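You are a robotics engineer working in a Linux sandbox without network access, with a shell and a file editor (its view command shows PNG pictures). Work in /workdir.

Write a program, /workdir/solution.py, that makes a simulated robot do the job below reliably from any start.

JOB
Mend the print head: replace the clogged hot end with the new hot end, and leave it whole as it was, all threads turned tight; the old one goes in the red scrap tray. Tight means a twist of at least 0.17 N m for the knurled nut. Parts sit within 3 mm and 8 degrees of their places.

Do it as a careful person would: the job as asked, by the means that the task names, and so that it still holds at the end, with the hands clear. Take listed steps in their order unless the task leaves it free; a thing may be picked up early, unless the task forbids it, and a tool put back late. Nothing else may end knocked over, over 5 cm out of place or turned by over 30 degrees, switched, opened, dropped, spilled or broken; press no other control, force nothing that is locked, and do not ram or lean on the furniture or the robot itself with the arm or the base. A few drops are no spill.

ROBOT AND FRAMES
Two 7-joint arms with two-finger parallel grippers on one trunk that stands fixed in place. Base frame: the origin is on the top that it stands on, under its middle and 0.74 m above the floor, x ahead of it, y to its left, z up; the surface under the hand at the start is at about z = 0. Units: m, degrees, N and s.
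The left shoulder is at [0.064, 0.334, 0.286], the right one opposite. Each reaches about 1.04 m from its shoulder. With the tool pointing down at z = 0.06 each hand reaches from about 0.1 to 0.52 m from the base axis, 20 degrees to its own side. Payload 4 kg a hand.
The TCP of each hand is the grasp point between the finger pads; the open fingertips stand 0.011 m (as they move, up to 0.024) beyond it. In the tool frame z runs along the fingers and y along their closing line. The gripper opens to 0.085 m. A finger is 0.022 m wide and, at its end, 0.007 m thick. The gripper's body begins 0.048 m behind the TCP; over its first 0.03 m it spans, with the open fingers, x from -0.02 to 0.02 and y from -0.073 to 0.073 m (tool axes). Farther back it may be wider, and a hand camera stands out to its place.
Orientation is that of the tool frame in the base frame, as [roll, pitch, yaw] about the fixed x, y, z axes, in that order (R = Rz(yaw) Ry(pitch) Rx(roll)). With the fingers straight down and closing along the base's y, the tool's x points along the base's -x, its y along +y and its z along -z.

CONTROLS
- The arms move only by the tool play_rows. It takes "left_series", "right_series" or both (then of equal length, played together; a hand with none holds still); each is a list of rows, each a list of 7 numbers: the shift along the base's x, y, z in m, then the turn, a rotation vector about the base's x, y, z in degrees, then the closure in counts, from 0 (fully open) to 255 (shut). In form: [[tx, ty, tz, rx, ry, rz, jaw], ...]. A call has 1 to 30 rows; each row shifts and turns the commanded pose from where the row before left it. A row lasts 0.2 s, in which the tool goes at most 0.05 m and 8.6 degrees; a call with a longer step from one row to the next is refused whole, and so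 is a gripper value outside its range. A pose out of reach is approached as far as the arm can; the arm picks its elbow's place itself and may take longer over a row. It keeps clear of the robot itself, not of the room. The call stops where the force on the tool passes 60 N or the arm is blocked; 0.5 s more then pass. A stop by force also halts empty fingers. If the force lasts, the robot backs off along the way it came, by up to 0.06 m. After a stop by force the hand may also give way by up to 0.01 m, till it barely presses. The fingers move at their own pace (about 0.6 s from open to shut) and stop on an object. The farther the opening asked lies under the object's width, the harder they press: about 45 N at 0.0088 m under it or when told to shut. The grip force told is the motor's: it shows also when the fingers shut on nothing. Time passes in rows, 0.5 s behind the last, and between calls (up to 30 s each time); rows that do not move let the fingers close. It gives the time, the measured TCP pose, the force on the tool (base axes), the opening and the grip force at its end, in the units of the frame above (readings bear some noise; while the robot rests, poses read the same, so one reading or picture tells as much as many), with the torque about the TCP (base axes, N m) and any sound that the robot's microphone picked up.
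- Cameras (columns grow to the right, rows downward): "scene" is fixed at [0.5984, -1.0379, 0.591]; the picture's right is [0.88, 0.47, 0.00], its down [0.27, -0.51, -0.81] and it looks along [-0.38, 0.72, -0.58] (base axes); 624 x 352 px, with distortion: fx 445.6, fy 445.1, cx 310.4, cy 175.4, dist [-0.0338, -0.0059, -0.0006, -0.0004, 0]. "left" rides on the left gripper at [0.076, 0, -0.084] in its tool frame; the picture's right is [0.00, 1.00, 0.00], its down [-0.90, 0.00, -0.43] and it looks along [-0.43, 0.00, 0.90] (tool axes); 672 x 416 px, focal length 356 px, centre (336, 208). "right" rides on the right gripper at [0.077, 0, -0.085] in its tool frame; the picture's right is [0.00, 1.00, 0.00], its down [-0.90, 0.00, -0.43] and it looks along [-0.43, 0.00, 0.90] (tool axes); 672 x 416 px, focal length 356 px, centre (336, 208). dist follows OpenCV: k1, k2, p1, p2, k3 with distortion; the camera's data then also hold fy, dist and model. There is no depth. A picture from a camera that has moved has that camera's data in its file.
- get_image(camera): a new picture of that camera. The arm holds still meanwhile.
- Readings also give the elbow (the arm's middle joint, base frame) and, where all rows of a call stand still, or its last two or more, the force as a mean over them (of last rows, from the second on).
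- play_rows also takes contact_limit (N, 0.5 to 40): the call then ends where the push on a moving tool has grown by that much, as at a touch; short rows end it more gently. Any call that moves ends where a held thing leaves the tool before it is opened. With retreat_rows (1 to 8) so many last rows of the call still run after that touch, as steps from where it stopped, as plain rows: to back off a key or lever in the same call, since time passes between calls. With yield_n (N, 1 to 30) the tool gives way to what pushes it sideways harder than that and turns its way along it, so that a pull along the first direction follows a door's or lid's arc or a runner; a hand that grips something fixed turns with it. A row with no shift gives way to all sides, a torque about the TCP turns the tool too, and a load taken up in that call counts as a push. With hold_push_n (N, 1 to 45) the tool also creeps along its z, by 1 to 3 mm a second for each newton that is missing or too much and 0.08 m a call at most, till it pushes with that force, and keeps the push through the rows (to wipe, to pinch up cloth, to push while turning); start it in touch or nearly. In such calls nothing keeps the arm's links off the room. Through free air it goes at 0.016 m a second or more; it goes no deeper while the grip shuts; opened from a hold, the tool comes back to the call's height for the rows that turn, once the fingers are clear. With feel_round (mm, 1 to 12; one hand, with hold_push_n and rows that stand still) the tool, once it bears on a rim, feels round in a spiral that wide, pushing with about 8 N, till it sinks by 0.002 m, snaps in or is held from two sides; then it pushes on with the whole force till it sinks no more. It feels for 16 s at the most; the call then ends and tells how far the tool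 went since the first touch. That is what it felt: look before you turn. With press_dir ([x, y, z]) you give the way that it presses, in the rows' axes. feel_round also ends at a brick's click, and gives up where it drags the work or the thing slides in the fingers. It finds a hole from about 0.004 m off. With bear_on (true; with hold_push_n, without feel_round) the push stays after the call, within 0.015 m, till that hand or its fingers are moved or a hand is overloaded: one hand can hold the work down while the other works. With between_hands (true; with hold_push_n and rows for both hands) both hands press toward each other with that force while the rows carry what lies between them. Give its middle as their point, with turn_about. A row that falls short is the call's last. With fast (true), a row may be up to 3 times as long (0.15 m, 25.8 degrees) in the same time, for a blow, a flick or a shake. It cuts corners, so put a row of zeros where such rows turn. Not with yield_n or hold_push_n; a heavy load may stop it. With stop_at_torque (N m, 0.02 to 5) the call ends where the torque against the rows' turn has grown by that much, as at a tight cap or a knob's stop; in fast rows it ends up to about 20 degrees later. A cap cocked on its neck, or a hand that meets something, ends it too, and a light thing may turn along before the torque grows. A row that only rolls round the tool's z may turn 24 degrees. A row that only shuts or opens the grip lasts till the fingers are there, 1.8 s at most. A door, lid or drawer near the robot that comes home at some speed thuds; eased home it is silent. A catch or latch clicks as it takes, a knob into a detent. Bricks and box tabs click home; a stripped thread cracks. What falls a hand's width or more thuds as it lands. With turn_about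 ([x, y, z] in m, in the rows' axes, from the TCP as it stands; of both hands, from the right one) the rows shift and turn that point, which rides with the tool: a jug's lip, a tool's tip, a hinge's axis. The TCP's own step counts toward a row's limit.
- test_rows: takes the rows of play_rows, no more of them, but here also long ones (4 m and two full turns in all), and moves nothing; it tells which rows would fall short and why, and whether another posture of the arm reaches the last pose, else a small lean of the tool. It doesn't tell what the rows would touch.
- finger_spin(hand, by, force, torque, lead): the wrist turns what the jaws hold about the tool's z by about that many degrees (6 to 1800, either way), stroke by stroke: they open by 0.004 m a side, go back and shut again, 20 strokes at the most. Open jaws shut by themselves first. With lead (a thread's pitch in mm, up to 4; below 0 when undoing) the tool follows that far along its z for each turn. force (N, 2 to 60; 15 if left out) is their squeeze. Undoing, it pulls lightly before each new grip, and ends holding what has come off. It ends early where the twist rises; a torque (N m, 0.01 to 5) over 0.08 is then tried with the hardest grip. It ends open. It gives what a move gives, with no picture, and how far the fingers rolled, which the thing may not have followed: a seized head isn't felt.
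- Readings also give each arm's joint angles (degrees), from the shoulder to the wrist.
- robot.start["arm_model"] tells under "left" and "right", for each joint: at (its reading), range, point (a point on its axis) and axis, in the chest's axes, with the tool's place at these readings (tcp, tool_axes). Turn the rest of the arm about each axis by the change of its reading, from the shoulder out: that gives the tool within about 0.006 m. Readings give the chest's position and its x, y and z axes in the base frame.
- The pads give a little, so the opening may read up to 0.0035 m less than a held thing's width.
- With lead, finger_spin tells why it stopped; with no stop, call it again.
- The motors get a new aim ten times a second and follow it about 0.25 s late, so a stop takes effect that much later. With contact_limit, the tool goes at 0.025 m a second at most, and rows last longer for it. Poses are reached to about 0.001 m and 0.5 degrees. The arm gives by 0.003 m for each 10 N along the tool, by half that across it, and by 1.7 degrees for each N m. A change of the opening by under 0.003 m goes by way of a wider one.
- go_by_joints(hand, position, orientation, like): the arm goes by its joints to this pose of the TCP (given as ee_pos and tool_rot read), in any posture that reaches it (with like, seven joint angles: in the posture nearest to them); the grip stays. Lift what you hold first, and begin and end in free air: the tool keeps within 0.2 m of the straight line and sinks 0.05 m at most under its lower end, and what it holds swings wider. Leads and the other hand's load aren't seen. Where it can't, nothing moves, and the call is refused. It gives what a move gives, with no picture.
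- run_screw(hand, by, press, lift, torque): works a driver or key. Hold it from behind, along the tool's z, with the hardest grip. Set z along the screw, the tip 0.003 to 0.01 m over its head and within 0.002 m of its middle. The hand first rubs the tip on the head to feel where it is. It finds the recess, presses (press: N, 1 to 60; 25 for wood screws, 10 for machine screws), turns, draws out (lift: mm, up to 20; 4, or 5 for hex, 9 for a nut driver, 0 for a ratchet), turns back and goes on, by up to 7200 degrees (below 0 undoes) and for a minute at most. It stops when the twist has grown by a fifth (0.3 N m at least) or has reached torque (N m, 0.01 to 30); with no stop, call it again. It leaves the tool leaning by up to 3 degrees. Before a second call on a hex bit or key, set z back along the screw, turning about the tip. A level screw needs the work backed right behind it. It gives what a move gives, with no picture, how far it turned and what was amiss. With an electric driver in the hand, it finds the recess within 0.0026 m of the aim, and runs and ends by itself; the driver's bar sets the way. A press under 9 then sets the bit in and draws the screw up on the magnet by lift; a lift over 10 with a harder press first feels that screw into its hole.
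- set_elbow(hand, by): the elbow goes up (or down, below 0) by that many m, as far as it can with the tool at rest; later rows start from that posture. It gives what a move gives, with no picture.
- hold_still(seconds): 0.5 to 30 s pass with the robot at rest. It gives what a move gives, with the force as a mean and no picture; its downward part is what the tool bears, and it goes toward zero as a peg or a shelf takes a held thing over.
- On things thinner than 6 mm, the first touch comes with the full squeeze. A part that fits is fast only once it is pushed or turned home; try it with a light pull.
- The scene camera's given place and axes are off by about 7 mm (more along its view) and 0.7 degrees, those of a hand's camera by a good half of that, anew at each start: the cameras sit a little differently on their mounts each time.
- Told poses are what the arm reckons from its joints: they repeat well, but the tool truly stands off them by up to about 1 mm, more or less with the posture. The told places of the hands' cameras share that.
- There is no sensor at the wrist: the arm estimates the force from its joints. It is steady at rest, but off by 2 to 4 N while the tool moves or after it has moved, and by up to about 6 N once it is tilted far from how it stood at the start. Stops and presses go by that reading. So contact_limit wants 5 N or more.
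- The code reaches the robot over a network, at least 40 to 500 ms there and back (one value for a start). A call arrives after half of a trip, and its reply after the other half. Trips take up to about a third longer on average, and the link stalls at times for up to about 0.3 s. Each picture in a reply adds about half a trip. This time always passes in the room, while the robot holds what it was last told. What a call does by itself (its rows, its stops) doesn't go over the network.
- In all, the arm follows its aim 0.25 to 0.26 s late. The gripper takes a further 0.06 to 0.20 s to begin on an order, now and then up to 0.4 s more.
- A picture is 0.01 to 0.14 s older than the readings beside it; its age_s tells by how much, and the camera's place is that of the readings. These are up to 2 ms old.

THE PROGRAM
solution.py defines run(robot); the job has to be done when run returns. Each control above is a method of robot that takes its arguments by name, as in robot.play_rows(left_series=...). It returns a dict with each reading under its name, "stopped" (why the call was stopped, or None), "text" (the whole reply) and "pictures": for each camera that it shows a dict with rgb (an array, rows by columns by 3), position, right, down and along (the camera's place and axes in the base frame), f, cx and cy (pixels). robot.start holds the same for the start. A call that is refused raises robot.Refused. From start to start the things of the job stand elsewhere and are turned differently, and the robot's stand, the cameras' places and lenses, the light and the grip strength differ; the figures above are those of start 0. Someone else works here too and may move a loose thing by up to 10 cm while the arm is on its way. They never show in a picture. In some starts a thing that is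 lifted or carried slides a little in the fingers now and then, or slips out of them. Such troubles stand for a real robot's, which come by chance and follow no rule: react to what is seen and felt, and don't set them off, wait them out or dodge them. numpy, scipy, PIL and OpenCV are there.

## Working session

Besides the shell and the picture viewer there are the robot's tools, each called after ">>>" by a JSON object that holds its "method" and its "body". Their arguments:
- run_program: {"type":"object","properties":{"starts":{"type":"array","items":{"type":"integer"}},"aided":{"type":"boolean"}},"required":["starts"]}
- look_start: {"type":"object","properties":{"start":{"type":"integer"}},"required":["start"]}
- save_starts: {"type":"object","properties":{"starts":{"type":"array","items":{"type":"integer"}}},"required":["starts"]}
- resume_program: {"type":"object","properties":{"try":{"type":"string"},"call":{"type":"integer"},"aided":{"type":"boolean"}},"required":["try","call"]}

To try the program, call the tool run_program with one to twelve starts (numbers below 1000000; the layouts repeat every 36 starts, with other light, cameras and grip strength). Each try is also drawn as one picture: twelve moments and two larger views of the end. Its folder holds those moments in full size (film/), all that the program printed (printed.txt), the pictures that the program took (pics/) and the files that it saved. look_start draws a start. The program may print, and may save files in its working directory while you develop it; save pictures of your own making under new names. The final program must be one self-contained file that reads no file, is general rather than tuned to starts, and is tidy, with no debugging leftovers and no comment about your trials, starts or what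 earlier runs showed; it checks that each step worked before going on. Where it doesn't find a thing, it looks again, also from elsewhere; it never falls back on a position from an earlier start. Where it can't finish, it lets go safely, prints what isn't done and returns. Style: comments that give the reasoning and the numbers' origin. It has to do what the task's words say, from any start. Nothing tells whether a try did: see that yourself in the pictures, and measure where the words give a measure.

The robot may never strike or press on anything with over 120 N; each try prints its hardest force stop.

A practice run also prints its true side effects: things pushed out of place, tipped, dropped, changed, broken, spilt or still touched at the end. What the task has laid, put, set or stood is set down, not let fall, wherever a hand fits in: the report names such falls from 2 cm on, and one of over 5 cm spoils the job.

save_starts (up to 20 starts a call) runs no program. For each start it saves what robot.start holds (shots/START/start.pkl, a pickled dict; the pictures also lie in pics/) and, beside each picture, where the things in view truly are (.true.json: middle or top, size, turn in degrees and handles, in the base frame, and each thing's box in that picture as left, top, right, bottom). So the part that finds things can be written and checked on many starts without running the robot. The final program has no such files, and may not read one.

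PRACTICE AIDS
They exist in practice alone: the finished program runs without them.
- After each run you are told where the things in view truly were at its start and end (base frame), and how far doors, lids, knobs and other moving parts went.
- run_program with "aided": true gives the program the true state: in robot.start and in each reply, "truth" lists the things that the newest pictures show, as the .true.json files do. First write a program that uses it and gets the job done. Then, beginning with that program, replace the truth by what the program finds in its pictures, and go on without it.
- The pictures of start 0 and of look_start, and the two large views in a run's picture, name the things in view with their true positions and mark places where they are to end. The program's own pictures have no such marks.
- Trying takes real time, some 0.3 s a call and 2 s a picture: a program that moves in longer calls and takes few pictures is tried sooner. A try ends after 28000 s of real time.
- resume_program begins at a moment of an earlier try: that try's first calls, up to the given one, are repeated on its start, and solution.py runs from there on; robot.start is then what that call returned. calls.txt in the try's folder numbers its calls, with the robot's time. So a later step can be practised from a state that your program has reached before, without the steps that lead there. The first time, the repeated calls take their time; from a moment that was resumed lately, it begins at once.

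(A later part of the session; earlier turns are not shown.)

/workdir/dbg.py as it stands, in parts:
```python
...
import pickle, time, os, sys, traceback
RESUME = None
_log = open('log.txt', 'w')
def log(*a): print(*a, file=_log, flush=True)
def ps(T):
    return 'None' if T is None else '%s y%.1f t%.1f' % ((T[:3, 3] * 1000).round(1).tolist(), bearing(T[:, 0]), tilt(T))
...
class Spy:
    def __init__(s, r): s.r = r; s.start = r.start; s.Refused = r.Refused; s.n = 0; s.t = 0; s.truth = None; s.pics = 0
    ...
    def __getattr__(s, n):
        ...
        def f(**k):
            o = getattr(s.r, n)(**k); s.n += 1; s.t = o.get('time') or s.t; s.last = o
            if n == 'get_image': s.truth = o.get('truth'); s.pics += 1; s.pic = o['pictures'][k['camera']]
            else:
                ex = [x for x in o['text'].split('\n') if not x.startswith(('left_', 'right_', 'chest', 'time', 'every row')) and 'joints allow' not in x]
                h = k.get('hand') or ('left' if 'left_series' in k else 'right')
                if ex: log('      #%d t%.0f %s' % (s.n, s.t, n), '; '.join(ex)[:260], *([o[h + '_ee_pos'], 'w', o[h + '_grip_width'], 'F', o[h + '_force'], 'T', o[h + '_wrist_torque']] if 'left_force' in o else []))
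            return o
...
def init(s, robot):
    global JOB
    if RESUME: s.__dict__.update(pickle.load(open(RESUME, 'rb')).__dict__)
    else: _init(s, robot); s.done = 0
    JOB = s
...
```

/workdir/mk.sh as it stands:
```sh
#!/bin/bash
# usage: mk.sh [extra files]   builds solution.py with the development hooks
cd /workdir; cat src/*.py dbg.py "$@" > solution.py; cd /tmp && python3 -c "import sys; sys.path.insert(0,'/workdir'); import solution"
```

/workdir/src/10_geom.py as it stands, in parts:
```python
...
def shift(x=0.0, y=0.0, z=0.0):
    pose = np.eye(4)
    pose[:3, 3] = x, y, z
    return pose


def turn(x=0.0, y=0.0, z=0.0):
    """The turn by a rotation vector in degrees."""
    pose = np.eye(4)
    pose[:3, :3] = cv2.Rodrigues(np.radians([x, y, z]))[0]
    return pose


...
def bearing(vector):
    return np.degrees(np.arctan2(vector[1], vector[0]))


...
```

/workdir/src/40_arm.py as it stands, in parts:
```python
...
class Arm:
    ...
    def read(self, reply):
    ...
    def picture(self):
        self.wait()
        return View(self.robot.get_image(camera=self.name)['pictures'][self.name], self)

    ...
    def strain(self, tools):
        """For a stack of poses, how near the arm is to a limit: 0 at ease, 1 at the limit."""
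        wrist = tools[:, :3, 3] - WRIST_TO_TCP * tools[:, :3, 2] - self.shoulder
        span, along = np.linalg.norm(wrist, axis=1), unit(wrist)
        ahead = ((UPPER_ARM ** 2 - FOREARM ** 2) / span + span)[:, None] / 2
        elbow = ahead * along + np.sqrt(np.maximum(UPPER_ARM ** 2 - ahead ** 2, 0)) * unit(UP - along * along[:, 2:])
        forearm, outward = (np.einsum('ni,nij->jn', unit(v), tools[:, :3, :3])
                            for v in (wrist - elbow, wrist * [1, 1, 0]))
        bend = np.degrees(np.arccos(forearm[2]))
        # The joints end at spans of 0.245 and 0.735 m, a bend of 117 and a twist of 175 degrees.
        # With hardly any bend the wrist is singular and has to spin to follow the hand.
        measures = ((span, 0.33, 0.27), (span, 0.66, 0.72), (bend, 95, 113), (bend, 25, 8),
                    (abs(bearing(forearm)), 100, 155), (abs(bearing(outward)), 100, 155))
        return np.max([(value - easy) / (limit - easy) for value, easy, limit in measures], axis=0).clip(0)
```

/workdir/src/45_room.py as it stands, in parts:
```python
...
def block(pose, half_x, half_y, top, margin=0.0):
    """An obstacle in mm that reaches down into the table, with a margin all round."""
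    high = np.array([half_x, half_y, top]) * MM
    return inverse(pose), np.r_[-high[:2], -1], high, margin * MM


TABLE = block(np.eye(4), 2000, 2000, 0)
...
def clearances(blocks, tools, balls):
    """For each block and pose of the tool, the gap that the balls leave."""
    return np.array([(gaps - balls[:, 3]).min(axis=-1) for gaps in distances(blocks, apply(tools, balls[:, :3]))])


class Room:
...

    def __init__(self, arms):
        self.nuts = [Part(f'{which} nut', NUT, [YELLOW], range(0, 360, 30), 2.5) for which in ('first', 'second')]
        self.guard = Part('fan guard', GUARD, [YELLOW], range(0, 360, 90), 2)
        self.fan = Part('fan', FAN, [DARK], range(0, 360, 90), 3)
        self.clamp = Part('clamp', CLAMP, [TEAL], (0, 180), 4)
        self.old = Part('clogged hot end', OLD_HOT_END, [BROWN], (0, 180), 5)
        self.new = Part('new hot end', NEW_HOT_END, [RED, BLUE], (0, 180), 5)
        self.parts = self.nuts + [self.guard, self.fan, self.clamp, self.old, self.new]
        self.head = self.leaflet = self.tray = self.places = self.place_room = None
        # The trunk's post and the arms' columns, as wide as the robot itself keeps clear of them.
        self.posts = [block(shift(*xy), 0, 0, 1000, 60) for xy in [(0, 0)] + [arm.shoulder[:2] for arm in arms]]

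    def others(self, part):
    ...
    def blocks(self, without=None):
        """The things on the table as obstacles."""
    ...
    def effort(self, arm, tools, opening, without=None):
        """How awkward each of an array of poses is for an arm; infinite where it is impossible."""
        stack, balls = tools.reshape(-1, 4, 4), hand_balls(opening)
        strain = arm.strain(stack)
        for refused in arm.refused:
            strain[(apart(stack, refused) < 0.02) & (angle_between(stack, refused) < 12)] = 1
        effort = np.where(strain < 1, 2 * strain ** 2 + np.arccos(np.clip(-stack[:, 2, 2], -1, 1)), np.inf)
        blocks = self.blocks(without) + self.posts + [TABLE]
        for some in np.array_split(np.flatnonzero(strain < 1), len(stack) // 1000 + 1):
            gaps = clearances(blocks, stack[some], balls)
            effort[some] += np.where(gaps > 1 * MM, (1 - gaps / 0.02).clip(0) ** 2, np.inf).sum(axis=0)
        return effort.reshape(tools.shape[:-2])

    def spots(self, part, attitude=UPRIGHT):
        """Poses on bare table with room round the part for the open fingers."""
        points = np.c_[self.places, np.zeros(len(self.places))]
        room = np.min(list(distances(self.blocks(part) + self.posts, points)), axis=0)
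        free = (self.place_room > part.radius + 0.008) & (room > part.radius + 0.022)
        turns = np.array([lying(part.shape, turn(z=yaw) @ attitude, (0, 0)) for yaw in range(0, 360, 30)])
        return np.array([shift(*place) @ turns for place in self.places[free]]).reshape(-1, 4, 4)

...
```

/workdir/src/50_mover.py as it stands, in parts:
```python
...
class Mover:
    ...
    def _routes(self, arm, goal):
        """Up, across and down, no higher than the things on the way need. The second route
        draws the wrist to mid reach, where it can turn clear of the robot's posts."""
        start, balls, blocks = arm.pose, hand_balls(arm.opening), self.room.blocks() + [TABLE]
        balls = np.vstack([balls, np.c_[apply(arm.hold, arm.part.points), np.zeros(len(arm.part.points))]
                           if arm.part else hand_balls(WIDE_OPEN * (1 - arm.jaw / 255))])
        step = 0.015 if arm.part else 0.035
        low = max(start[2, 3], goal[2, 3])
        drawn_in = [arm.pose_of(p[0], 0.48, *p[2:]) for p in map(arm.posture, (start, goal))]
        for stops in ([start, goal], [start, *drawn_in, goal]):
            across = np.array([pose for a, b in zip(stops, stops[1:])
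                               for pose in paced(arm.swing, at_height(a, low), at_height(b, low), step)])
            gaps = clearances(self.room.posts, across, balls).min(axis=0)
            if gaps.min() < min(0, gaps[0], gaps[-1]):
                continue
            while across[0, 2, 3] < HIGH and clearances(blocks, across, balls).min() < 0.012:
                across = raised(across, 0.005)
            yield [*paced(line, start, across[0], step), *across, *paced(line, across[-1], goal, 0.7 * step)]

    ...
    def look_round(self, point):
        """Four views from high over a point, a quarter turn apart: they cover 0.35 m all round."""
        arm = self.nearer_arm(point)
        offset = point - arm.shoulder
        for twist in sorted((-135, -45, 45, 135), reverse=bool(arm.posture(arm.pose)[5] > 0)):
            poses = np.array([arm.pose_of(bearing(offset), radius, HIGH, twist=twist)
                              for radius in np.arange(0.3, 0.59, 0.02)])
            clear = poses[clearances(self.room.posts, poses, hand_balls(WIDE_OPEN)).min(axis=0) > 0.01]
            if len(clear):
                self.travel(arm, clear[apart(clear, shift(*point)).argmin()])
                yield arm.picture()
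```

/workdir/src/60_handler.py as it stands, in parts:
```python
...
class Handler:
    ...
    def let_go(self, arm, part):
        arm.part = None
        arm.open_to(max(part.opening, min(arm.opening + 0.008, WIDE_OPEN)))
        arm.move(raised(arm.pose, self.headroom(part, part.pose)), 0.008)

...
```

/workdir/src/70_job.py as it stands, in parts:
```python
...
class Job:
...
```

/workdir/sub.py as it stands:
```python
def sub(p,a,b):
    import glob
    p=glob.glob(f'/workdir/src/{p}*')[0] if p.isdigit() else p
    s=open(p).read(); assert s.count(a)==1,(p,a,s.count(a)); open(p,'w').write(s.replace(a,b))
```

>>> {"method": "run_program", "body": {"starts": [24], "aided": true}}

```text
start 24: the program crashed; ended at 720 s after 232 calls; force stops 0; side effects: none; picture: runs/010_start24/film.png
truly, at the start (base frame, m): hot end middle [0.359, -0.247, 0.008], turned 57.0 degrees; hot end clamp middle [0.262, -0.279, 0.047], turned -45.0 degrees; head fan middle [0.262, -0.279, 0.065], turned -45.0 degrees; fan guard middle [0.262, -0.279, 0.077], turned -45.0 degrees; knurled nut middle [0.29, -0.279, 0.089], turned -45.0 degrees; knurled nut middle [0.233, -0.279, 0.089], turned -45.0 degrees; clogged hot end middle [0.256, -0.284, 0.044], turned -45.0 degrees; red scrap tray top [0.495, -0.512, 0.004], turned -45.0 degrees; scrap tray middle [0.495, -0.512, 0.011], turned -45.0 degrees; print head leaflet middle [0.525, -0.158, 0.133], turned -53.0 degrees
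truly, at the end (base frame, m): hot end middle [0.359, -0.247, 0.008], turned 57.0 degrees; hot end clamp middle [0.237, -0.039, 0.011], turned -60.0 degrees; head fan middle [0.094, -0.183, 0.008], turned -30.0 degrees; fan guard middle [0.166, -0.111, 0.005], turned -60.0 degrees; knurled nut middle [0.286, -0.183, 0.007], turned -83.0 degrees; knurled nut middle [0.238, -0.135, 0.007], turned -82.0 degrees; clogged hot end middle [-0.026, -0.158, 0.008], turned -120.0 degrees; red scrap tray top [0.495, -0.512, 0.004], turned -45.0 degrees; print head leaflet middle [0.525, -0.158, 0.133], turned -53.0 degrees
Trying again: the right hand cannot get to [-0.04  -0.151  0.074].
Trying again: the right hand cannot get to [-0.067 -0.135  0.158].
Trying again: the right hand cannot get to [-0.057 -0.162  0.111].
Trying again: the right hand cannot get to [-0.067 -0.19   0.158].
Trying again: the right hand cannot get to [-0.067 -0.19   0.158].
Traceback (most recent call last):
  File "solution.py", line 1547, in run
    try: _run(SPY)
         ~~~~^^^^^
  File "solution.py", line 1465, in run
    job.attempt(*step)
    ~~~~~~~~~~~^^^^^^^
  File "solution.py", line 1541, in attempt
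    r = _attempt(s, action, *a); s.done += 1
  File "solution.py", line 1459, in attempt
    return action(*arguments)
  File "solution.py", line 1421, in scrap_old
    arm, pose = self.handler.bring(old, goal)
                ~~~~~~~~~~~~~~~~~~^^^^^^^^^^^
  File "solution.py", line 1205, in bring
    arm = next((arm for arm in self.arms if arm.part is part), None) or self.fetch(part, to_choose_grip)
                                                                        ~~~~~~~~~~^^^^^^^^^^^^^^^^^^^^^^
  File "solution.py", line 1238, in fetch
    self.finder.check(arm, part, planned @ grip)
    ~~~~~~~~~~~~~~~~~^^^^^^^^^^^^^^^^^^^^^^^^^^^
  File "solution.py", line 1496, in new
    t0 = time.process_time(); r = old(*a, **k)
                                  ~~~^^^^^^^^^
  File "solution.py", line 1089, in check
    view = self.mover.look_at(arm, apply(part.pose, part.middle), like, part)
  File "solution.py", line 987, in look_at
    raise Trouble(f'the {arm.name} hand cannot look at {point.round(3)}')
sol.Trouble: the right hand cannot look at [-0.02  -0.162  0.008]
```

```bash
cd /workdir; wc -l src/*; cut -c1-210 runs/010_start24/log.txt | grep -v finger_spin | head -130
```

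```text
   95 src/10_geom.py
   95 src/20_models.py
   87 src/25_things.py
  288 src/30_vision.py
   61 src/35_survey.py
  134 src/40_arm.py
  163 src/45_room.py
   87 src/50_mover.py
  140 src/55_finder.py
  155 src/60_handler.py
  160 src/70_job.py
 1465 total
STEP 0 survey call 0 t 0 cpu 0
    head [261.7, -278.8, -0.4] y134.9 t0.0 mount [ 79.4  -5.7 -86.8] sup [0.88, 0.83, 0.77, 0.77]
    leaflet 2.14 [445.5, -215.6, 0.0] y-54.0 t0.0 cpu 9.7
    tray [495.8, -513.1, -0.0] y134.7 t0.0
STEP 1 measure_head call 18 t 25 cpu 14
    head [261.7, -278.7, -0.1] y135.0 t0.0 mount [ 79.4  -5.6 -86.9] sup [0.73, 0.79, 0.75]
    head [261.7, -278.7, -0.1] y135.0 t0.0 mount [ 79.4  -5.6 -86.9] sup [0.73, 0.79, 0.76]
STEP 2 take_off first nut call 30 t 56 cpu 14
    lift first nut w 0.0218 [0.0, 0.0, 26.73] lean 0.0 roll 0.0
      tracked p8 like 0.75 (ov 0.94 sup 0.56) moved [-0.   0.4  0. ] 0.2 deg
    hold first nut [0.37, 0.02, 26.72] lean -0.2 roll -0.0
    place [285.7, -182.8, 0.0] y30.0 t0.0 1570 cpu 0.1
      tracked p9 like 0.77 (ov 0.97 sup 0.58) moved [-0.  -0.  -0.1] 0.1 deg
    hold first nut [0.3, 0.04, 26.77] lean -0.3 roll -0.0
      #59 t286 play_rows stopped in row 8 (left hand): the force on the tool changed by as much as was asked; the commanded pose now lies on the row's line, as far along as the tool got [0.2854, -0.1829, 0.0265
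    lower short -0.3 off [-0.1  0. ] F [ 1.1 -0.8  0.3]
STEP 3 take_off second nut call 61 t 288 cpu 16
    lift second nut w 0.0218 [0.0, 0.0, 26.73] lean 0.0 roll 0.0
      tracked p10 like 0.75 (ov 0.93 sup 0.57) moved [ 0.2 -1.1  0.9] 0.6 deg
    hold second nut [-1.06, -0.02, 25.79] lean -0.6 roll 0.0
    place [237.7, -134.8, 0.0] y30.0 t0.0 1504 cpu 0.1
      tracked p11 like 0.76 (ov 0.95 sup 0.56) moved [-0.1 -0.   0. ] 0.3 deg
    hold second nut [-1.13, -0.02, 25.75] lean -0.9 roll 0.0
      #90 t526 play_rows stopped in row 10 (left hand): the force on the tool changed by as much as was asked; the commanded pose now lies on the row's line, as far along as the tool got [0.2386, -0.1343, 0.025
    lower short -0.2 off [0.1 0.1] F [ 0.8 -0.2  0.9]
STEP 4 take_off fan guard call 92 t 529 cpu 17
    grip fan guard left [-71.68   0.64   0.1    0.    -0.    26.64] cpu 0.9
      tracked p12 like 0.93 (ov 0.97 sup 0.89) moved [-0.   0.5 -0. ] 0.1 deg
    check fan guard [261.7, -278.2, 72.9] y134.8 t0.0 | seat [0.3, -0.3, -0.0] y-0.1 t0.0
    lift fan guard w 0.0499 [0.09, -0.23, 23.52] lean -0.3 roll -0.1
      tracked p13 like 0.92 (ov 0.98 sup 0.86) moved [-0.2 -0.   0. ] 0.2 deg
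    hold fan guard [-0.07, -0.05, 23.51] lean -0.1 roll -0.1
    place [165.7, -110.8, 0.0] y120.0 t0.0 772 cpu 0.0
      tracked p14 like 0.90 (ov 0.93 sup 0.88) moved [-0.2  0.2 -0.4] 0.4 deg
    hold fan guard [-0.34, 0.0, 23.87] lean -0.5 roll -0.1
      #123 t569 play_rows stopped in row 10 (left hand): the force on the tool changed by as much as was asked; the commanded pose now lies on the row's line, as far along as the tool got [0.1661, -0.1108, 0.02
    lower short -0.6 off [ 0.7 -0.4] F [ 1.6 -0.6  0.3]
STEP 5 take_off fan call 125 t 571 cpu 19
    grip fan left [-71.68   0.64   0.08   0.    -0.    26.64] cpu 0.6
      tracked p15 like 0.84 (ov 0.88 sup 0.81) moved [ 0.1  0.2 -0. ] 0.0 deg
    label [1.0, 0.24, 0.43, 0.24]
    check fan [261.8, -278.5, 57.9] y135.0 t0.0 | seat [0.0, -0.2, -0.0] y0.0 t0.0
    lift fan w 0.0499 [0.21, -0.08, 23.92] lean 0.1 roll 0.2
      tracked p16 like 0.85 (ov 0.85 sup 0.85) moved [-0.3  0.1  0.1] 0.1 deg
    hold fan [-0.08, 0.02, 23.84] lean 0.1 roll 0.2
    place [93.7, -182.8, 0.0] y150.0 t0.0 552 cpu 0.0
      tracked p17 like 0.83 (ov 0.80 sup 0.87) moved [-0.1  0.  -0.1] 0.0 deg
    hold fan [-0.2, 0.05, 23.94] lean 0.1 roll 0.2
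      #156 t611 play_rows stopped in row 9 (left hand): the force on the tool changed by as much as was asked; the commanded pose now lies on the row's line, as far along as the tool got [0.0935, -0.1829, 0.023
    lower short -0.3 off [-0.4  0.1] F [0.8 0.5 0.7]
STEP 6 take_off clamp call 158 t 614 cpu 20
    grip clamp left [-7.168e+01  6.400e-01  6.000e-02  0.000e+00 -0.000e+00 -6.336e+01] cpu 0.3
      tracked p18 like 0.89 (ov 0.95 sup 0.83) moved [ 0.3  0.1 -0. ] 0.1 deg
    check clamp [262.0, -278.6, 35.9] y134.9 t0.0 | seat [-0.1, -0.3, -0.0] y-0.1 t0.0
    lift clamp w 0.0519 [-0.09, 0.01, 25.12] lean -0.2 roll -0.4
      tracked p19 like 0.88 (ov 0.94 sup 0.82) moved [ 0. -0. -0.] 0.7 deg
    hold clamp [-0.1, -0.01, 25.17] lean 0.5 roll -0.5
    place [237.7, -38.8, 0.0] y120.0 t0.0 348 cpu 0.0
      tracked p20 like 0.87 (ov 0.91 sup 0.84) moved [ 0.2  0.1 -0.3] 0.2 deg
    hold clamp [-0.37, -0.03, 25.45] lean 0.3 roll -0.5
      #189 t658 play_rows stopped in row 9 (left hand): the force on the tool changed by as much as was asked; the commanded pose now lies on the row's line, as far along as the tool got [0.2374, -0.039, 0.025]
    lower short -0.7 off [ 0.1 -0.1] F [ 1.4 -0.7 -0.5]
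STEP 7 find_old call 191 t 661 cpu 21
STEP 8 scrap_old call 195 t 665 cpu 21
    grip clogged hot end left [-7.165e+01  6.400e-01  7.000e-02  0.000e+00 -0.000e+00 -6.341e+01] cpu 0.5
      tracked p22 like 0.78 (ov 0.74 sup 0.82) moved [-0.3 -0.   0. ] 0.0 deg
    check clogged hot end [261.8, -278.5, 35.9] y-45.1 t0.0 | seat None
    lift clogged hot end w 0.0218 [0.37, 0.09, 29.92] lean 0.2 roll 0.3
      tracked p23 like 0.70 (ov 0.58 sup 0.82) moved [-0.1 -0.2  0.6] 0.2 deg
    hold clogged hot end [0.56, -0.0, 29.29] lean 0.3 roll 0.3
    place [-19.5, -162.7, 0.0] y-120.0 t0.0 494 cpu 0.0
      tracked p24 like 0.66 (ov 0.54 sup 0.79) moved [-0.4  0.2  0.5] 0.4 deg
    hold clogged hot end [1.06, -0.03, 28.78] lean 0.7 roll 0.3
      #227 t710 play_rows stopped in row 7 (left hand): the force on the tool changed by as much as was asked; the commanded pose now lies on the row's line, as far along as the tool got [-0.0189, -0.1628, 0.02
    lower short 0.6 off [ 0.  -0.1] F [ 0.3 -0.6  0.5]
    grip clogged hot end right [ 1.3158e+02  3.3000e-01  3.0000e-02 -9.4800e+00  2.8460e+01  1.8420e+01] cpu 0.0
PRINT Trying again: the right hand cannot get to [-0.04  -0.151  0.074].
    grip clogged hot end right [ 1.3378e+02  3.8000e-01  3.0000e-02 -1.1170e+01  3.8410e+01  1.6220e+01] cpu 0.0
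PRINT Trying again: the right hand cannot get to [-0.067 -0.135  0.158].
    grip clogged hot end right [ 1.3378e+02  3.8000e-01  3.0000e-02 -1.1170e+01  3.8410e+01  1.6220e+01] cpu 0.0
PRINT Trying again: the right hand cannot get to [-0.057 -0.162  0.111].
    grip clogged hot end right [ 1.3378e+02  3.8000e-01  3.0000e-02 -1.1170e+01  3.8410e+01  1.6220e+01] cpu 0.0
PRINT Trying again: the right hand cannot get to [-0.067 -0.19   0.158].
    grip clogged hot end right [ 1.3378e+02  3.8000e-01  3.0000e-02 -1.1170e+01  3.8410e+01  1.6220e+01] cpu 0.0
PRINT Trying again: the right hand cannot get to [-0.067 -0.19   0.158].
    grip clogged hot end right [ 1.3378e+02  3.8000e-01  3.0000e-02 -1.1170e+01  3.8410e+01  1.6220e+01] cpu 0.0
Traceback (most recent call last):
  File "solution.py", line 1547, in run
    try: _run(SPY)
         ~~~~^^^^^
  File "solution.py", line 1465, in run
    job.attempt(*step)
    ~~~~~~~~~~~^^^^^^^
  File "solution.py", line 1541, in attempt
    r = _attempt(s, action, *a); s.done += 1
  File "solution.py", line 1459, in attempt
    return action(*arguments)
  File "solution.py", line 1421, in scrap_old
    arm, pose = self.handler.bring(old, goal)
                ~~~~~~~~~~~~~~~~~~^^^^^^^^^^^
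  File "solution.py", line 1205, in bring
    arm = next((arm for arm in self.arms if arm.part is part), None) or self.fetch(part, to_choose_grip)
                                                                        ~~~~~~~~~~^^^^^^^^^^^^^^^^^^^^^^
  File "solution.py", line 1238, in fetch
    self.finder.check(arm, part, planned @ grip)
    ~~~~~~~~~~~~~~~~~^^^^^^^^^^^^^^^^^^^^^^^^^^^
  File "solution.py", line 1496, in new
    t0 = time.process_time(); r = old(*a, **k)
                                  ~~~^^^^^^^^^
  File "solution.py", line 1089, in check
    view = self.mover.look_at(arm, apply(part.pose, part.middle), like, part)
  File "solution.py", line 987, in look_at
    raise Trouble(f'the {arm.name} hand cannot look at {point.round(3)}')
sol.Trouble: the right hand cannot look at [-0.02  -0.162  0.008]
```

```bash
cd /workdir; python3 - <<'E'
from sub import sub
sub('40','''                    (abs(bearing(forearm)), 100, 155), (abs(bearing(outward)), 100, 155))''','''                    (abs(bearing(forearm)), 100, 155), (abs(bearing(outward)), 100, 155),
                    (abs(bearing(wrist.T)), 85, 105))''')
sub('45','''        # The trunk's post and the arms' columns, as wide as the robot itself keeps clear of them.
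        self.posts = [block(shift(*xy), 0, 0, 1000, 60) for xy in [(0, 0)] + [arm.shoulder[:2] for arm in arms]]
''','''
    def posts(self, arm=None):
        """The robot as obstacles for an arm: the trunk, the arms' columns and the other arm at
        rest, all as wide as the robot itself keeps clear of them."""
        posts = [block(shift(*xy), 0, 0, 1000, 60) for xy in [(0, 0)] + [a.shoulder[:2] for a in self.arms]]
        return posts + [block(shift(*other.shoulder) @ turn(z=other.rest_azimuth) @ shift(x=0.23), 230, 0, 1000, 60)
                        for other in self.arms if arm and other is not arm]
''')
sub('45','''    def __init__(self, arms):
''','''    def __init__(self, arms):
        self.arms = arms
''')
sub('45',"self.blocks(without) + self.posts + [TABLE]","self.blocks(without) + self.posts(arm) + [TABLE]")
sub('45',"self.blocks(part) + self.posts,","self.blocks(part) + self.posts(),")
sub('50',"clearances(self.room.posts, across","clearances(self.room.posts(arm), across")
sub('50',"clearances(self.room.posts, poses","clearances(self.room.posts(arm), poses")
sub('dbg.py',"if RESUME: s.__dict__.update(pickle.load(open(RESUME, 'rb')).__dict__)","if RESUME: s.__dict__.update(pickle.load(open(RESUME, 'rb')).__dict__); s.room.arms = s.arms")
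sub('dbg.py',"RESUME = None\n","RESUME = None\nnp.set_printoptions(suppress=True)\n")
sub('dbg.py',"'; '.join(ex)[:260]","'; '.join(ex).replace(\"the force on the tool changed by as much as was asked; the commanded pose now lies on the row's line, as far along as the tool got\", 'touch')[:260]")
E
cat > x2.py <<'E'
RESUME='/workdir/runs/010_start24/job08.pkl'
def tighten(s, nut):
    arm=s.worker
    for tq in ([None]*5 if nut is s.room.nuts[0] else [0.25]*5):
        arm.part=None
        o=s.robot.finger_spin(hand='left',by=1800,force=15,lead=0.8,**({'torque':tq} if tq else {})); arm.read(o); log(tq,o['left_joint angles'],ps(arm.pose))
        if arm.stopped: break
    arm.picture(); log([(t['centre'],t['yaw'],t['tilt']) for t in SPY.truth if 'nut' in t['name']])
    if nut is s.room.nuts[1]:
      for tq in (0.25,0.35,0.5,0.7,1.0,1.5):
        o=s.robot.finger_spin(hand='left',by=120,force=15,lead=0.8,torque=tq); arm.read(o); log(tq,o['left_joint angles'],ps(arm.pose))
        arm.picture(); log([(t['centre'],t['yaw'],t['tilt']) for t in SPY.truth if 'nut' in t['name']])
    s.handler.let_go(arm,nut)
Job.tighten=tighten
E
./mk.sh x2.py
```

```text
(no output)
```

>>> {"method": "resume_program", "body": {"try": "010_start24", "call": 195, "aided": true}}

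```text
start 24: the program crashed; ended at 665 s after 0 calls; force stops 0; side effects: none; picture: runs/011_start24/film.png
truly, at the start (base frame, m): hot end middle [0.359, -0.247, 0.008], turned 57.0 degrees; hot end clamp middle [0.262, -0.279, 0.047], turned -45.0 degrees; head fan middle [0.262, -0.279, 0.065], turned -45.0 degrees; fan guard middle [0.262, -0.279, 0.077], turned -45.0 degrees; knurled nut middle [0.29, -0.279, 0.089], turned -45.0 degrees; knurled nut middle [0.233, -0.279, 0.089], turned -45.0 degrees; clogged hot end middle [0.256, -0.284, 0.044], turned -45.0 degrees; red scrap tray top [0.495, -0.512, 0.004], turned -45.0 degrees; scrap tray middle [0.495, -0.512, 0.011], turned -45.0 degrees; print head leaflet middle [0.525, -0.158, 0.133], turned -53.0 degrees
truly, at the end (base frame, m): hot end middle [0.359, -0.247, 0.008], turned 57.0 degrees; hot end clamp middle [0.237, -0.039, 0.011], turned -60.0 degrees; head fan middle [0.094, -0.183, 0.008], turned -30.0 degrees; fan guard middle [0.166, -0.111, 0.005], turned -60.0 degrees; knurled nut middle [0.286, -0.183, 0.007], turned -83.0 degrees; knurled nut middle [0.238, -0.135, 0.007], turned -82.0 degrees; clogged hot end middle [0.256, -0.284, 0.044], turned -45.0 degrees; red scrap tray top [0.495, -0.512, 0.004], turned -45.0 degrees; print head leaflet middle [0.525, -0.158, 0.133], turned -53.0 degrees; scrap tray middle [0.495, -0.512, 0.011], turned -45.0 degrees
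Traceback (most recent call last):
  File "solution.py", line 1555, in run
    try: _run(SPY)
         ~~~~^^^^^
  File "solution.py", line 1472, in run
    job.attempt(*step)
    ~~~~~~~~~~~^^^^^^^
  File "solution.py", line 1549, in attempt
    r = _attempt(s, action, *a); s.done += 1
  File "solution.py", line 1463, in attempt
    return action(*arguments)
  File "solution.py", line 1428, in scrap_old
    arm, pose = self.handler.bring(old, goal)
                ~~~~~~~~~~~~~~~~~~^^^^^^^^^^^
  File "solution.py", line 1212, in bring
    arm = next((arm for arm in self.arms if arm.part is part), None) or self.fetch(part, to_choose_grip)
                                                                        ~~~~~~~~~~^^^^^^^^^^^^^^^^^^^^^^
  File "solution.py", line 1242, in fetch
    arm, grip = self.choose_grip(part, stages)
                ~~~~~~~~~~~~~~~~^^^^^^^^^^^^^^
  File "solution.py", line 1504, in new
    t0 = time.process_time(); r = old(*a, **k)
                                  ~~~^^^^^^^^^
  File "solution.py", line 1223, in choose_grip
    for arm, grips, cost in self.ways(part, part.pose[None], stage) if np.isfinite(cost.min())]
                            ~~~~~~~~~^^^^^^^^^^^^^^^^^^^^^^^^^^^^^^
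  File "solution.py", line 1183, in ways
    grips = grips[np.isfinite(self.room.effort(arm, places[:, None] @ grips, part.opening, part)).any(0)]
                              ~~~~~~~~~~~~~~~~^^^^^^^^^^^^^^^^^^^^^^^^^^^^^^^^^^^^^^^^^^^^^^^^^^
  File "solution.py", line 896, in effort
    blocks = self.blocks(without) + self.posts(arm) + [TABLE]
                                    ~~~~~~~~~~^^^^^
TypeError: 'list' object is not callable
```

```bash
cd /workdir; sed -i "s/s.room.arms = s.arms/s.room.arms = s.arms; s.room.__dict__.pop('posts', 0)/" dbg.py; ./mk.sh x2.py
```

```text
(no output)
```

>>> {"method": "resume_program", "body": {"try": "010_start24", "call": 195, "aided": true}}

```text
start 24: the program ran to its end; ended at 1595 s after 379 calls; force stops 0; side effects: none; picture: runs/012_start24/film.png
truly, at the start (base frame, m): hot end middle [0.359, -0.247, 0.008], turned 57.0 degrees; hot end clamp middle [0.262, -0.279, 0.047], turned -45.0 degrees; head fan middle [0.262, -0.279, 0.065], turned -45.0 degrees; fan guard middle [0.262, -0.279, 0.077], turned -45.0 degrees; knurled nut middle [0.29, -0.279, 0.089], turned -45.0 degrees; knurled nut middle [0.233, -0.279, 0.089], turned -45.0 degrees; clogged hot end middle [0.256, -0.284, 0.044], turned -45.0 degrees; red scrap tray top [0.495, -0.512, 0.004], turned -45.0 degrees; scrap tray middle [0.495, -0.512, 0.011], turned -45.0 degrees; print head leaflet middle [0.525, -0.158, 0.133], turned -53.0 degrees
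truly, at the end (base frame, m): hot end middle [0.259, -0.282, 0.044], turned -44.0 degrees; hot end clamp middle [0.261, -0.279, 0.047], turned -45.0 degrees; head fan middle [0.261, -0.279, 0.065], turned -45.0 degrees; fan guard middle [0.262, -0.279, 0.077], turned -45.0 degrees; knurled nut middle [0.29, -0.279, 0.089], turned -4.0 degrees; knurled nut middle [0.233, -0.279, 0.089], turned -34.0 degrees; clogged hot end middle [0.495, -0.513, 0.012], turned -61.0 degrees; red scrap tray top [0.495, -0.512, 0.004], turned -45.0 degrees; print head leaflet middle [0.525, -0.158, 0.133], turned -53.0 degrees; scrap tray middle [0.495, -0.512, 0.011], turned -45.0 degrees
Trying again: the left hand cannot get to [ 0.356 -0.245  0.078].
Trying again: the left hand cannot get to [ 0.356 -0.245  0.078].
Trying again: the left hand cannot get to [ 0.356 -0.245  0.078].
```

```bash
cd /workdir; cut -c1-230 runs/012_start24/log.txt | grep -v 'touch \['
```

```text
STEP 8 scrap_old call 0 t 0 cpu 0
    grip clogged hot end left [-71.65   0.64   0.07   0.    -0.   -63.41] cpu 0.4
      tracked p1 like 0.78 (ov 0.72 sup 0.84) moved [ 0.  -0.2  0. ] 0.2 deg
    check clogged hot end [262.0, -278.7, 35.9] y-45.2 t0.0 | seat None
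    lift clogged hot end w 0.0218 [-0.34, 0.42, 29.32] lean 0.2 roll 0.3
      tracked p2 like 0.69 (ov 0.57 sup 0.81) moved [0.2 0.  0.1] 0.2 deg
    hold clogged hot end [-0.51, 0.26, 29.21] lean -0.0 roll 0.3
    place [4.5, -154.8, 0.0] y-60.0 t0.0 434 cpu 0.0
      tracked p3 like 0.71 (ov 0.65 sup 0.76) moved [-0.4 -0.3  0.4] 0.3 deg
    hold clogged hot end [-0.03, 0.16, 28.84] lean 0.3 roll 0.3
    lower short 0.3 off [0.4 0. ] F [ 1.2 -0.5  0.7]
    grip clogged hot end right [ 65.89   0.31   0.03  23.45  32.4  -35.89] cpu 0.0
      tracked p4 like 0.77 (ov 0.66 sup 0.88) moved [ 0.3  0.6 -0. ] 0.1 deg
    check clogged hot end [5.0, -154.1, -0.0] y-60.1 t0.0 | seat None
    lift clogged hot end w 0.0218 [12.4, 0.66, 28.24] lean 40.0 roll -0.1
      tracked p5 like 0.64 (ov 0.55 sup 0.73) moved [0.1 0.3 0.2] 0.1 deg
    hold clogged hot end [12.44, 0.46, 27.97] lean 40.1 roll -0.1
    place [502.6, -509.2, 4.0] y-60.3 t0.0 132 cpu 0.0
    tray [497.2, -511.8, -0.0] y134.9 t0.0
      tracked p7 like 0.68 (ov 0.64 sup 0.71) moved [ 0.   0.3 -0. ] 0.2 deg
    hold clogged hot end [12.6, 0.22, 27.87] lean 40.3 roll -0.2
    lower short -0.4 off [ 0.4 -0.7] F [-1.2 -1.1 -0.1]
      tracked p8 like 0.83 (ov 0.82 sup 0.83) moved [-0.3 -0.1 -0. ] 0.5 deg
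    check clogged hot end [502.9, -509.0, 4.0] y-60.8 t0.0 | seat None
STEP 9 fit new hot end call 78 t 782 cpu 2
    grip new hot end left [-62.79   0.65   0.03  -0.    -0.    29.04] cpu 0.0
      #81 t788 test_rows left hand would fall short: row 13 (row 13: joint 4, 6 at its end (1 is at the shoulder); short by 0.01 m and 0.0 degrees; another posture of the arm reaches the last pose)
      #82 t788 test_rows left hand would fall short: row 18 (row 18: joint 4, 6 at its end (1 is at the shoulder); short by 0.007 m and 0.0 degrees; another posture of the arm reaches the last pose)
PRINT Trying again: the left hand cannot get to [ 0.356 -0.245  0.078].
    grip new hot end left [ -62.79    0.65    0.03    0.      0.   -150.96] cpu 0.0
      #83 t788 test_rows left hand would fall short: row 19, 20 (row 19: joint 4, 6 at its end (1 is at the shoulder); short by 0.006 m and 2.0 degrees; another posture of the arm reaches the last pose)
      #84 t788 test_rows left hand would fall short: row 22 (row 22: joint 6 at its end (1 is at the shoulder); short by 0.007 m and 0.0 degrees; another posture of the arm reaches the last pose)
PRINT Trying again: the left hand cannot get to [ 0.356 -0.245  0.078].
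    grip new hot end left [ -62.79    0.65    0.03    0.      0.   -150.96] cpu 0.0
      #85 t788 test_rows left hand would fall short: row 16 (row 16: joint 4, 6 at its end (1 is at the shoulder); short by 0.005 m and 1.0 degrees; another posture of the arm reaches the last pose)
      #86 t788 test_rows left hand would fall short: row 21 (row 21: joint 4, 6 at its end (1 is at the shoulder); short by 0.007 m and 0.0 degrees; another posture of the arm reaches the last pose)
PRINT Trying again: the left hand cannot get to [ 0.356 -0.245  0.078].
    grip new hot end left [ -62.79    0.65    0.03    0.      0.   -150.96] cpu 0.0
      tracked p9 like 0.89 (ov 0.92 sup 0.86) moved [-0.4  0.3 -0. ] 0.7 deg
    check new hot end [355.3, -244.5, -0.0] y57.0 t0.0 | seat [42.0, 90.3, -35.9] y102.0 t0.0
    lift new hot end w 0.0218 [0.21, -0.88, 28.8] lean -0.3 roll 0.2
      tracked p10 like 0.84 (ov 0.92 sup 0.76) moved [-0.6  0.8  0.9] 1.3 deg
    hold new hot end [1.21, -0.51, 27.91] lean 1.0 roll 0.2
    place [261.7, -278.7, 35.9] y-45.0 t0.0 1 cpu 0.0
      tracked p11 like 0.84 (ov 0.90 sup 0.78) moved [ 0.2 -0.1  0.1] 0.4 deg
    hold new hot end [1.28, -0.33, 27.85] lean 1.3 roll 0.2
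    lower short 8.0 off [-0.7 -0.7] F [-0.7 -0.1  0.9]
      tracked p12 like 0.85 (ov 0.90 sup 0.79) moved [-0.1 -0.2 -0.2] 0.1 deg
    hold new hot end [1.12, -0.24, 28.02] lean 1.2 roll 0.1
    lower short 1.1 off [0.3 0.2] F [ 0.5  0.1 -0.5]
      tracked p13 like 0.85 (ov 0.92 sup 0.79) moved [-0.3 -0.6 -0. ] 0.6 deg
    check new hot end [261.4, -279.3, 35.9] y-44.5 t0.0 | seat [0.2, -0.6, -0.0] y0.6 t0.0
STEP 10 fit clamp call 147 t 876 cpu 3
    grip clamp left [-64.28   0.41   0.02  -0.     0.   -85.72] cpu 0.0
      tracked p14 like 0.90 (ov 0.92 sup 0.87) moved [-0.3 -0.3 -0. ] 0.4 deg
    check clamp [237.4, -38.9, -0.0] y119.6 t0.0 | seat [186.8, -152.2, -35.9] y-15.4 t0.0
    lift clamp w 0.0519 [-0.09, -0.18, 24.9] lean -0.6 roll 0.0
      tracked p15 like 0.88 (ov 0.91 sup 0.85) moved [ 0.2  0.3 -0.2] 0.5 deg
    hold clamp [-0.39, 0.01, 25.13] lean -0.1 roll -0.1
    place [261.7, -278.7, 35.9] y135.0 t0.0 1 cpu 0.0
      tracked p16 like 0.87 (ov 0.92 sup 0.82) moved [-0.1 -0.1  0.1] 0.1 deg
    hold clamp [-0.29, 0.02, 25.01] lean -0.1 roll -0.1
    lower short 0.0 off [ 0.4 -0.8] F [ 0.  -0.6  0.3]
      tracked p17 like 0.92 (ov 0.96 sup 0.87) moved [-0.1 -0.8 -0. ] 0.2 deg
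    check clamp [261.6, -279.5, 35.9] y135.2 t0.0 | seat [-0.5, 0.7, -0.0] y0.2 t0.0
STEP 11 fit fan call 193 t 939 cpu 3
    grip fan left [-86.31   0.51   0.02  -0.    -0.    56.31] cpu 0.0
      tracked p18 like 0.86 (ov 0.79 sup 0.92) moved [ 0.3 -0.2 -0. ] 0.1 deg
    label [0.97, 0.22, 0.41, 0.24]
    check fan [93.5, -183.0, -0.0] y149.9 t0.0 | seat [186.5, 51.4, -57.9] y15.0 t0.0
    lift fan w 0.0499 [0.06, 0.16, 24.3] lean -0.1 roll -0.1
      tracked p19 like 0.82 (ov 0.79 sup 0.85) moved [-0.   0.2  0.2] 0.1 deg
    hold fan [-0.02, 0.03, 24.13] lean 0.0 roll -0.1
    place [261.7, -278.7, 57.9] y135.0 t0.0 1 cpu 0.0
      tracked p20 like 0.81 (ov 0.81 sup 0.82) moved [0. 0. 0.] 0.1 deg
    hold fan [-0.0, 0.01, 24.11] lean -0.0 roll -0.1
    lower short 0.0 off [-0.3 -0.7] F [ 0.5 -1.2  0.2]
      tracked p21 like 0.85 (ov 0.88 sup 0.81) moved [-0.  -0.8 -0. ] 0.0 deg
    label [1.0, 0.23, 0.43, 0.23]
    check fan [261.7, -279.5, 57.9] y134.9 t0.0 | seat [-0.5, 0.6, -0.0] y-0.0 t0.0
STEP 12 fit fan guard call 236 t 992 cpu 4
    grip fan guard left [-76.49   0.45   0.02  -0.    -0.    16.49] cpu 0.0
      tracked p22 like 0.93 (ov 0.94 sup 0.92) moved [ 0.4 -0.6 -0. ] 0.1 deg
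    check fan guard [166.3, -111.2, -0.0] y120.1 t0.0 | seat [185.9, -50.8, -72.9] y-14.8 t0.0
    lift fan guard w 0.0499 [-0.06, 0.13, 22.8] lean -0.1 roll -0.2
      tracked p23 like 0.92 (ov 0.94 sup 0.89) moved [-0.2  0.5 -0.5] 0.1 deg
    hold fan guard [-0.6, 0.03, 23.35] lean -0.0 roll -0.2
    place [261.7, -278.7, 72.9] y135.0 t0.0 1 cpu 0.0
      tracked p24 like 0.92 (ov 0.98 sup 0.87) moved [ 0.  -0.   0.1] 0.0 deg
    hold fan guard [-0.55, 0.01, 23.29] lean -0.0 roll -0.2
    lower short -0.3 off [0.6 0.2] F [ 0.8 -0.6  0.6]
      tracked p25 like 0.93 (ov 0.96 sup 0.90) moved [ 0.4  0.2 -0. ] 0.4 deg
    check fan guard [262.1, -278.5, 72.9] y135.4 t0.0 | seat [-0.1, -0.4, -0.0] y0.4 t0.0
STEP 13 fit first nut call 273 t 1035 cpu 5
    grip first nut left [-66.26   0.56   0.03  -0.     0.   -83.74] cpu 0.0
      tracked p26 like 0.88 (ov 0.94 sup 0.82) moved [ 0.3 -0.1 -0. ] 0.0 deg
    check first nut [286.0, -182.9, -0.0] y30.0 t0.0 | seat [70.6, -64.9, -81.9] y-105.0 t0.0
    lift first nut w 0.0218 [-0.06, 0.26, 26.8] lean -0.1 roll 0.0
      tracked p27 like 0.80 (ov 0.97 sup 0.63) moved [ 0.5  0.3 -0.2] 0.1 deg
    hold first nut [-0.67, 0.29, 26.95] lean -0.2 roll -0.0
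    place [290.0, -278.7, 81.9] y135.0 t0.0 1 cpu 0.0
      tracked p28 like 0.77 (ov 0.96 sup 0.58) moved [ 0.  -0.1  0.1] 0.3 deg
    hold first nut [-0.62, 0.33, 26.85] lean -0.5 roll -0.0
    lower short -0.2 off [-0.3 -0.1] F [ 0.5 -0.3  1. ]
STEP 14 tighten first nut call 312 t 1082 cpu 5
      #313 t1144 finger_spin fingers rolled: 920.0; strokes: 6 [0.2903, -0.279, 0.1124] w 0.0339 F [1.3, -0.3, -0.4] T [0.21, 0.26, -0.09]
None [55.3, 62.0, -41.2, 50.8, 37.0, 77.1, 158.4] [290.3, -279.0, 112.4] y114.7 t179.4
      #314 t1214 finger_spin fingers rolled: 900.0; strokes: 6 [0.2905, -0.2785, 0.1109] w 0.0343 F [-0.1, -0.9, -0.6] T [0.31, 0.09, -0.17]
None [54.7, 62.1, -41.7, 51.3, 37.0, 76.5, 158.9] [290.5, -278.5, 110.9] y114.2 t179.4
      #315 t1270 finger_spin fingers rolled: 409.0; strokes: 6; stopped: it turns too hard, or the strokes slip, at about 0.42 N m [0.2901, -0.2785, 0.1103] w 0.0343 F [-0.6, -0.2, 0.5] T [0.3, -0.14, -0.04]
None [62.4, 57.3, -16.9, 52.3, 14.3, 71.4, 40.5] [290.1, -278.5, 110.3] y-116.7 t179.0
[([0.29, -0.279, 0.089], -4.0, 0), ([0.238, -0.135, 0.007], -82.0, 0)]
STEP 15 fit second nut call 319 t 1273 cpu 5
    grip second nut left [-69.07   0.5    0.03  -0.     0.   -80.93] cpu 0.0
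      tracked p30 like 0.87 (ov 0.94 sup 0.81) moved [-0.3 -0.2 -0. ] 0.0 deg
    check second nut [237.6, -135.0, -0.0] y30.0 t0.0 | seat [98.7, -104.5, -81.9] y-105.0 t0.0
    lift second nut w 0.0218 [0.09, -0.4, 27.4] lean -0.1 roll 0.1
      tracked p31 like 0.78 (ov 0.97 sup 0.60) moved [ 0.5  0.3 -0.1] 0.1 deg
    hold second nut [-0.45, -0.39, 27.47] lean -0.2 roll 0.1
    place [233.4, -278.6, 81.9] y135.0 t0.0 1 cpu 0.0
      tracked p32 like 0.80 (ov 0.95 sup 0.65) moved [-0.1  0.1 -0.1] 0.1 deg
    hold second nut [-0.56, -0.4, 27.56] lean -0.1 roll 0.1
    lower short -0.4 off [-0.   0.5] F [ 1.9 -0.8 -0.5]
STEP 16 tighten second nut call 354 t 1314 cpu 5
      #355 t1376 finger_spin fingers rolled: 930.0; strokes: 6 [0.2335, -0.279, 0.1114] w 0.0339 F [1.6, -0.1, 0.0] T [0.22, 0.2, -0.09]
0.25 [57.0, 60.8, -45.2, 56.9, 39.8, 75.1, 160.7] [233.5, -279.0, 111.4] y104.4 t179.5
      #356 t1446 finger_spin fingers rolled: 900.0; strokes: 6 [0.2338, -0.2789, 0.1098] w 0.0343 F [0.7, -0.2, 0.8] T [0.17, 0.05, -0.11]
0.25 [56.8, 61.4, -45.8, 56.0, 39.8, 75.9, 161.4] [233.8, -278.9, 109.8] y104.2 t179.3
      #357 t1485 finger_spin fingers rolled: 336.0; strokes: 4; stopped: the twist at the wrist rose to the torque asked for [0.2335, -0.2787, 0.1087] w 0.0339 F [0.5, -1.0, -0.6] T [0.3, 0.15, -0.04]
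0.25 [60.1, 58.8, -35.7, 56.5, 31.2, 73.0, 115.2] [233.5, -278.7, 108.7] y154.2 t179.8
[([0.29, -0.279, 0.089], -4.0, 0), ([0.233, -0.279, 0.089], -4.0, 0)]
      #360 t1497 finger_spin fingers rolled: 2.0; strokes: 2; stopped: the twist at the wrist rose to the torque asked for [0.2336, -0.2788, 0.1088] w 0.0339 F [1.0, -0.8, -0.8] T [0.36, 0.13, 0.06]
0.25 [59.9, 59.0, -36.4, 56.3, 31.9, 73.3, 119.0] [233.6, -278.8, 108.8] y150.0 t179.8
[([0.29, -0.279, 0.089], -4.0, 0), ([0.233, -0.279, 0.089], -8.0, 0)]
      #363 t1510 finger_spin fingers rolled: 1.0; strokes: 2; stopped: the twist at the wrist rose to the torque asked for [0.2339, -0.279, 0.1089] w 0.0339 F [0.5, -1.0, 0.3] T [0.34, 0.15, -0.06]
0.35 [59.4, 59.4, -37.9, 56.3, 33.3, 73.6, 126.5] [233.9, -279.0, 108.9] y141.8 t179.9
[([0.29, -0.279, 0.089], -4.0, 0), ([0.233, -0.279, 0.089], -16.0, 0)]
      #366 t1522 finger_spin fingers rolled: 1.0; strokes: 2; stopped: the twist at the wrist rose to the torque asked for [0.2338, -0.2792, 0.1088] w 0.0343 F [-0.6, -0.6, -0.9] T [0.3, -0.1, -0.02]
0.5 [58.7, 60.1, -40.4, 56.1, 35.6, 74.4, 139.0] [233.8, -279.2, 108.8] y128.4 t179.9
[([0.29, -0.279, 0.089], -4.0, 0), ([0.233, -0.279, 0.089], -28.0, 0)]
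      #369 t1546 finger_spin fingers rolled: 120.0; strokes: 2 [0.2337, -0.2789, 0.1095] w 0.0335 F [0.3, -0.6, -0.2] T [0.26, 0.05, -0.1]
0.7 [58.7, 59.7, -40.2, 56.7, 35.5, 73.9, 139.0] [233.7, -278.9, 109.5] y128.2 t179.8
[([0.29, -0.279, 0.089], -4.0, 0), ([0.233, -0.279, 0.089], -34.0, 0)]
      #372 t1569 finger_spin fingers rolled: 120.0; strokes: 2 [0.2332, -0.2783, 0.1086] w 0.0343 F [0.6, -1.0, -1.2] T [0.3, 0.08, -0.06]
1.0 [58.6, 59.6, -40.3, 57.1, 35.7, 73.5, 140.0] [233.2, -278.3, 108.6] y126.9 t179.7
[([0.29, -0.279, 0.089], -4.0, 0), ([0.233, -0.279, 0.089], -34.0, 0)]
      #375 t1591 finger_spin fingers rolled: 120.0; strokes: 2 [0.2338, -0.2791, 0.1084] w 0.0343 F [0.9, -0.6, -0.3] T [0.24, 0.21, -0.15]
1.5 [58.5, 59.8, -40.4, 56.9, 35.7, 73.6, 140.9] [233.8, -279.1, 108.4] y126.1 t179.6
[([0.29, -0.279, 0.089], -4.0, 0), ([0.233, -0.279, 0.089], -34.0, 0)]
END call 379 t 1595 cpu 6
```

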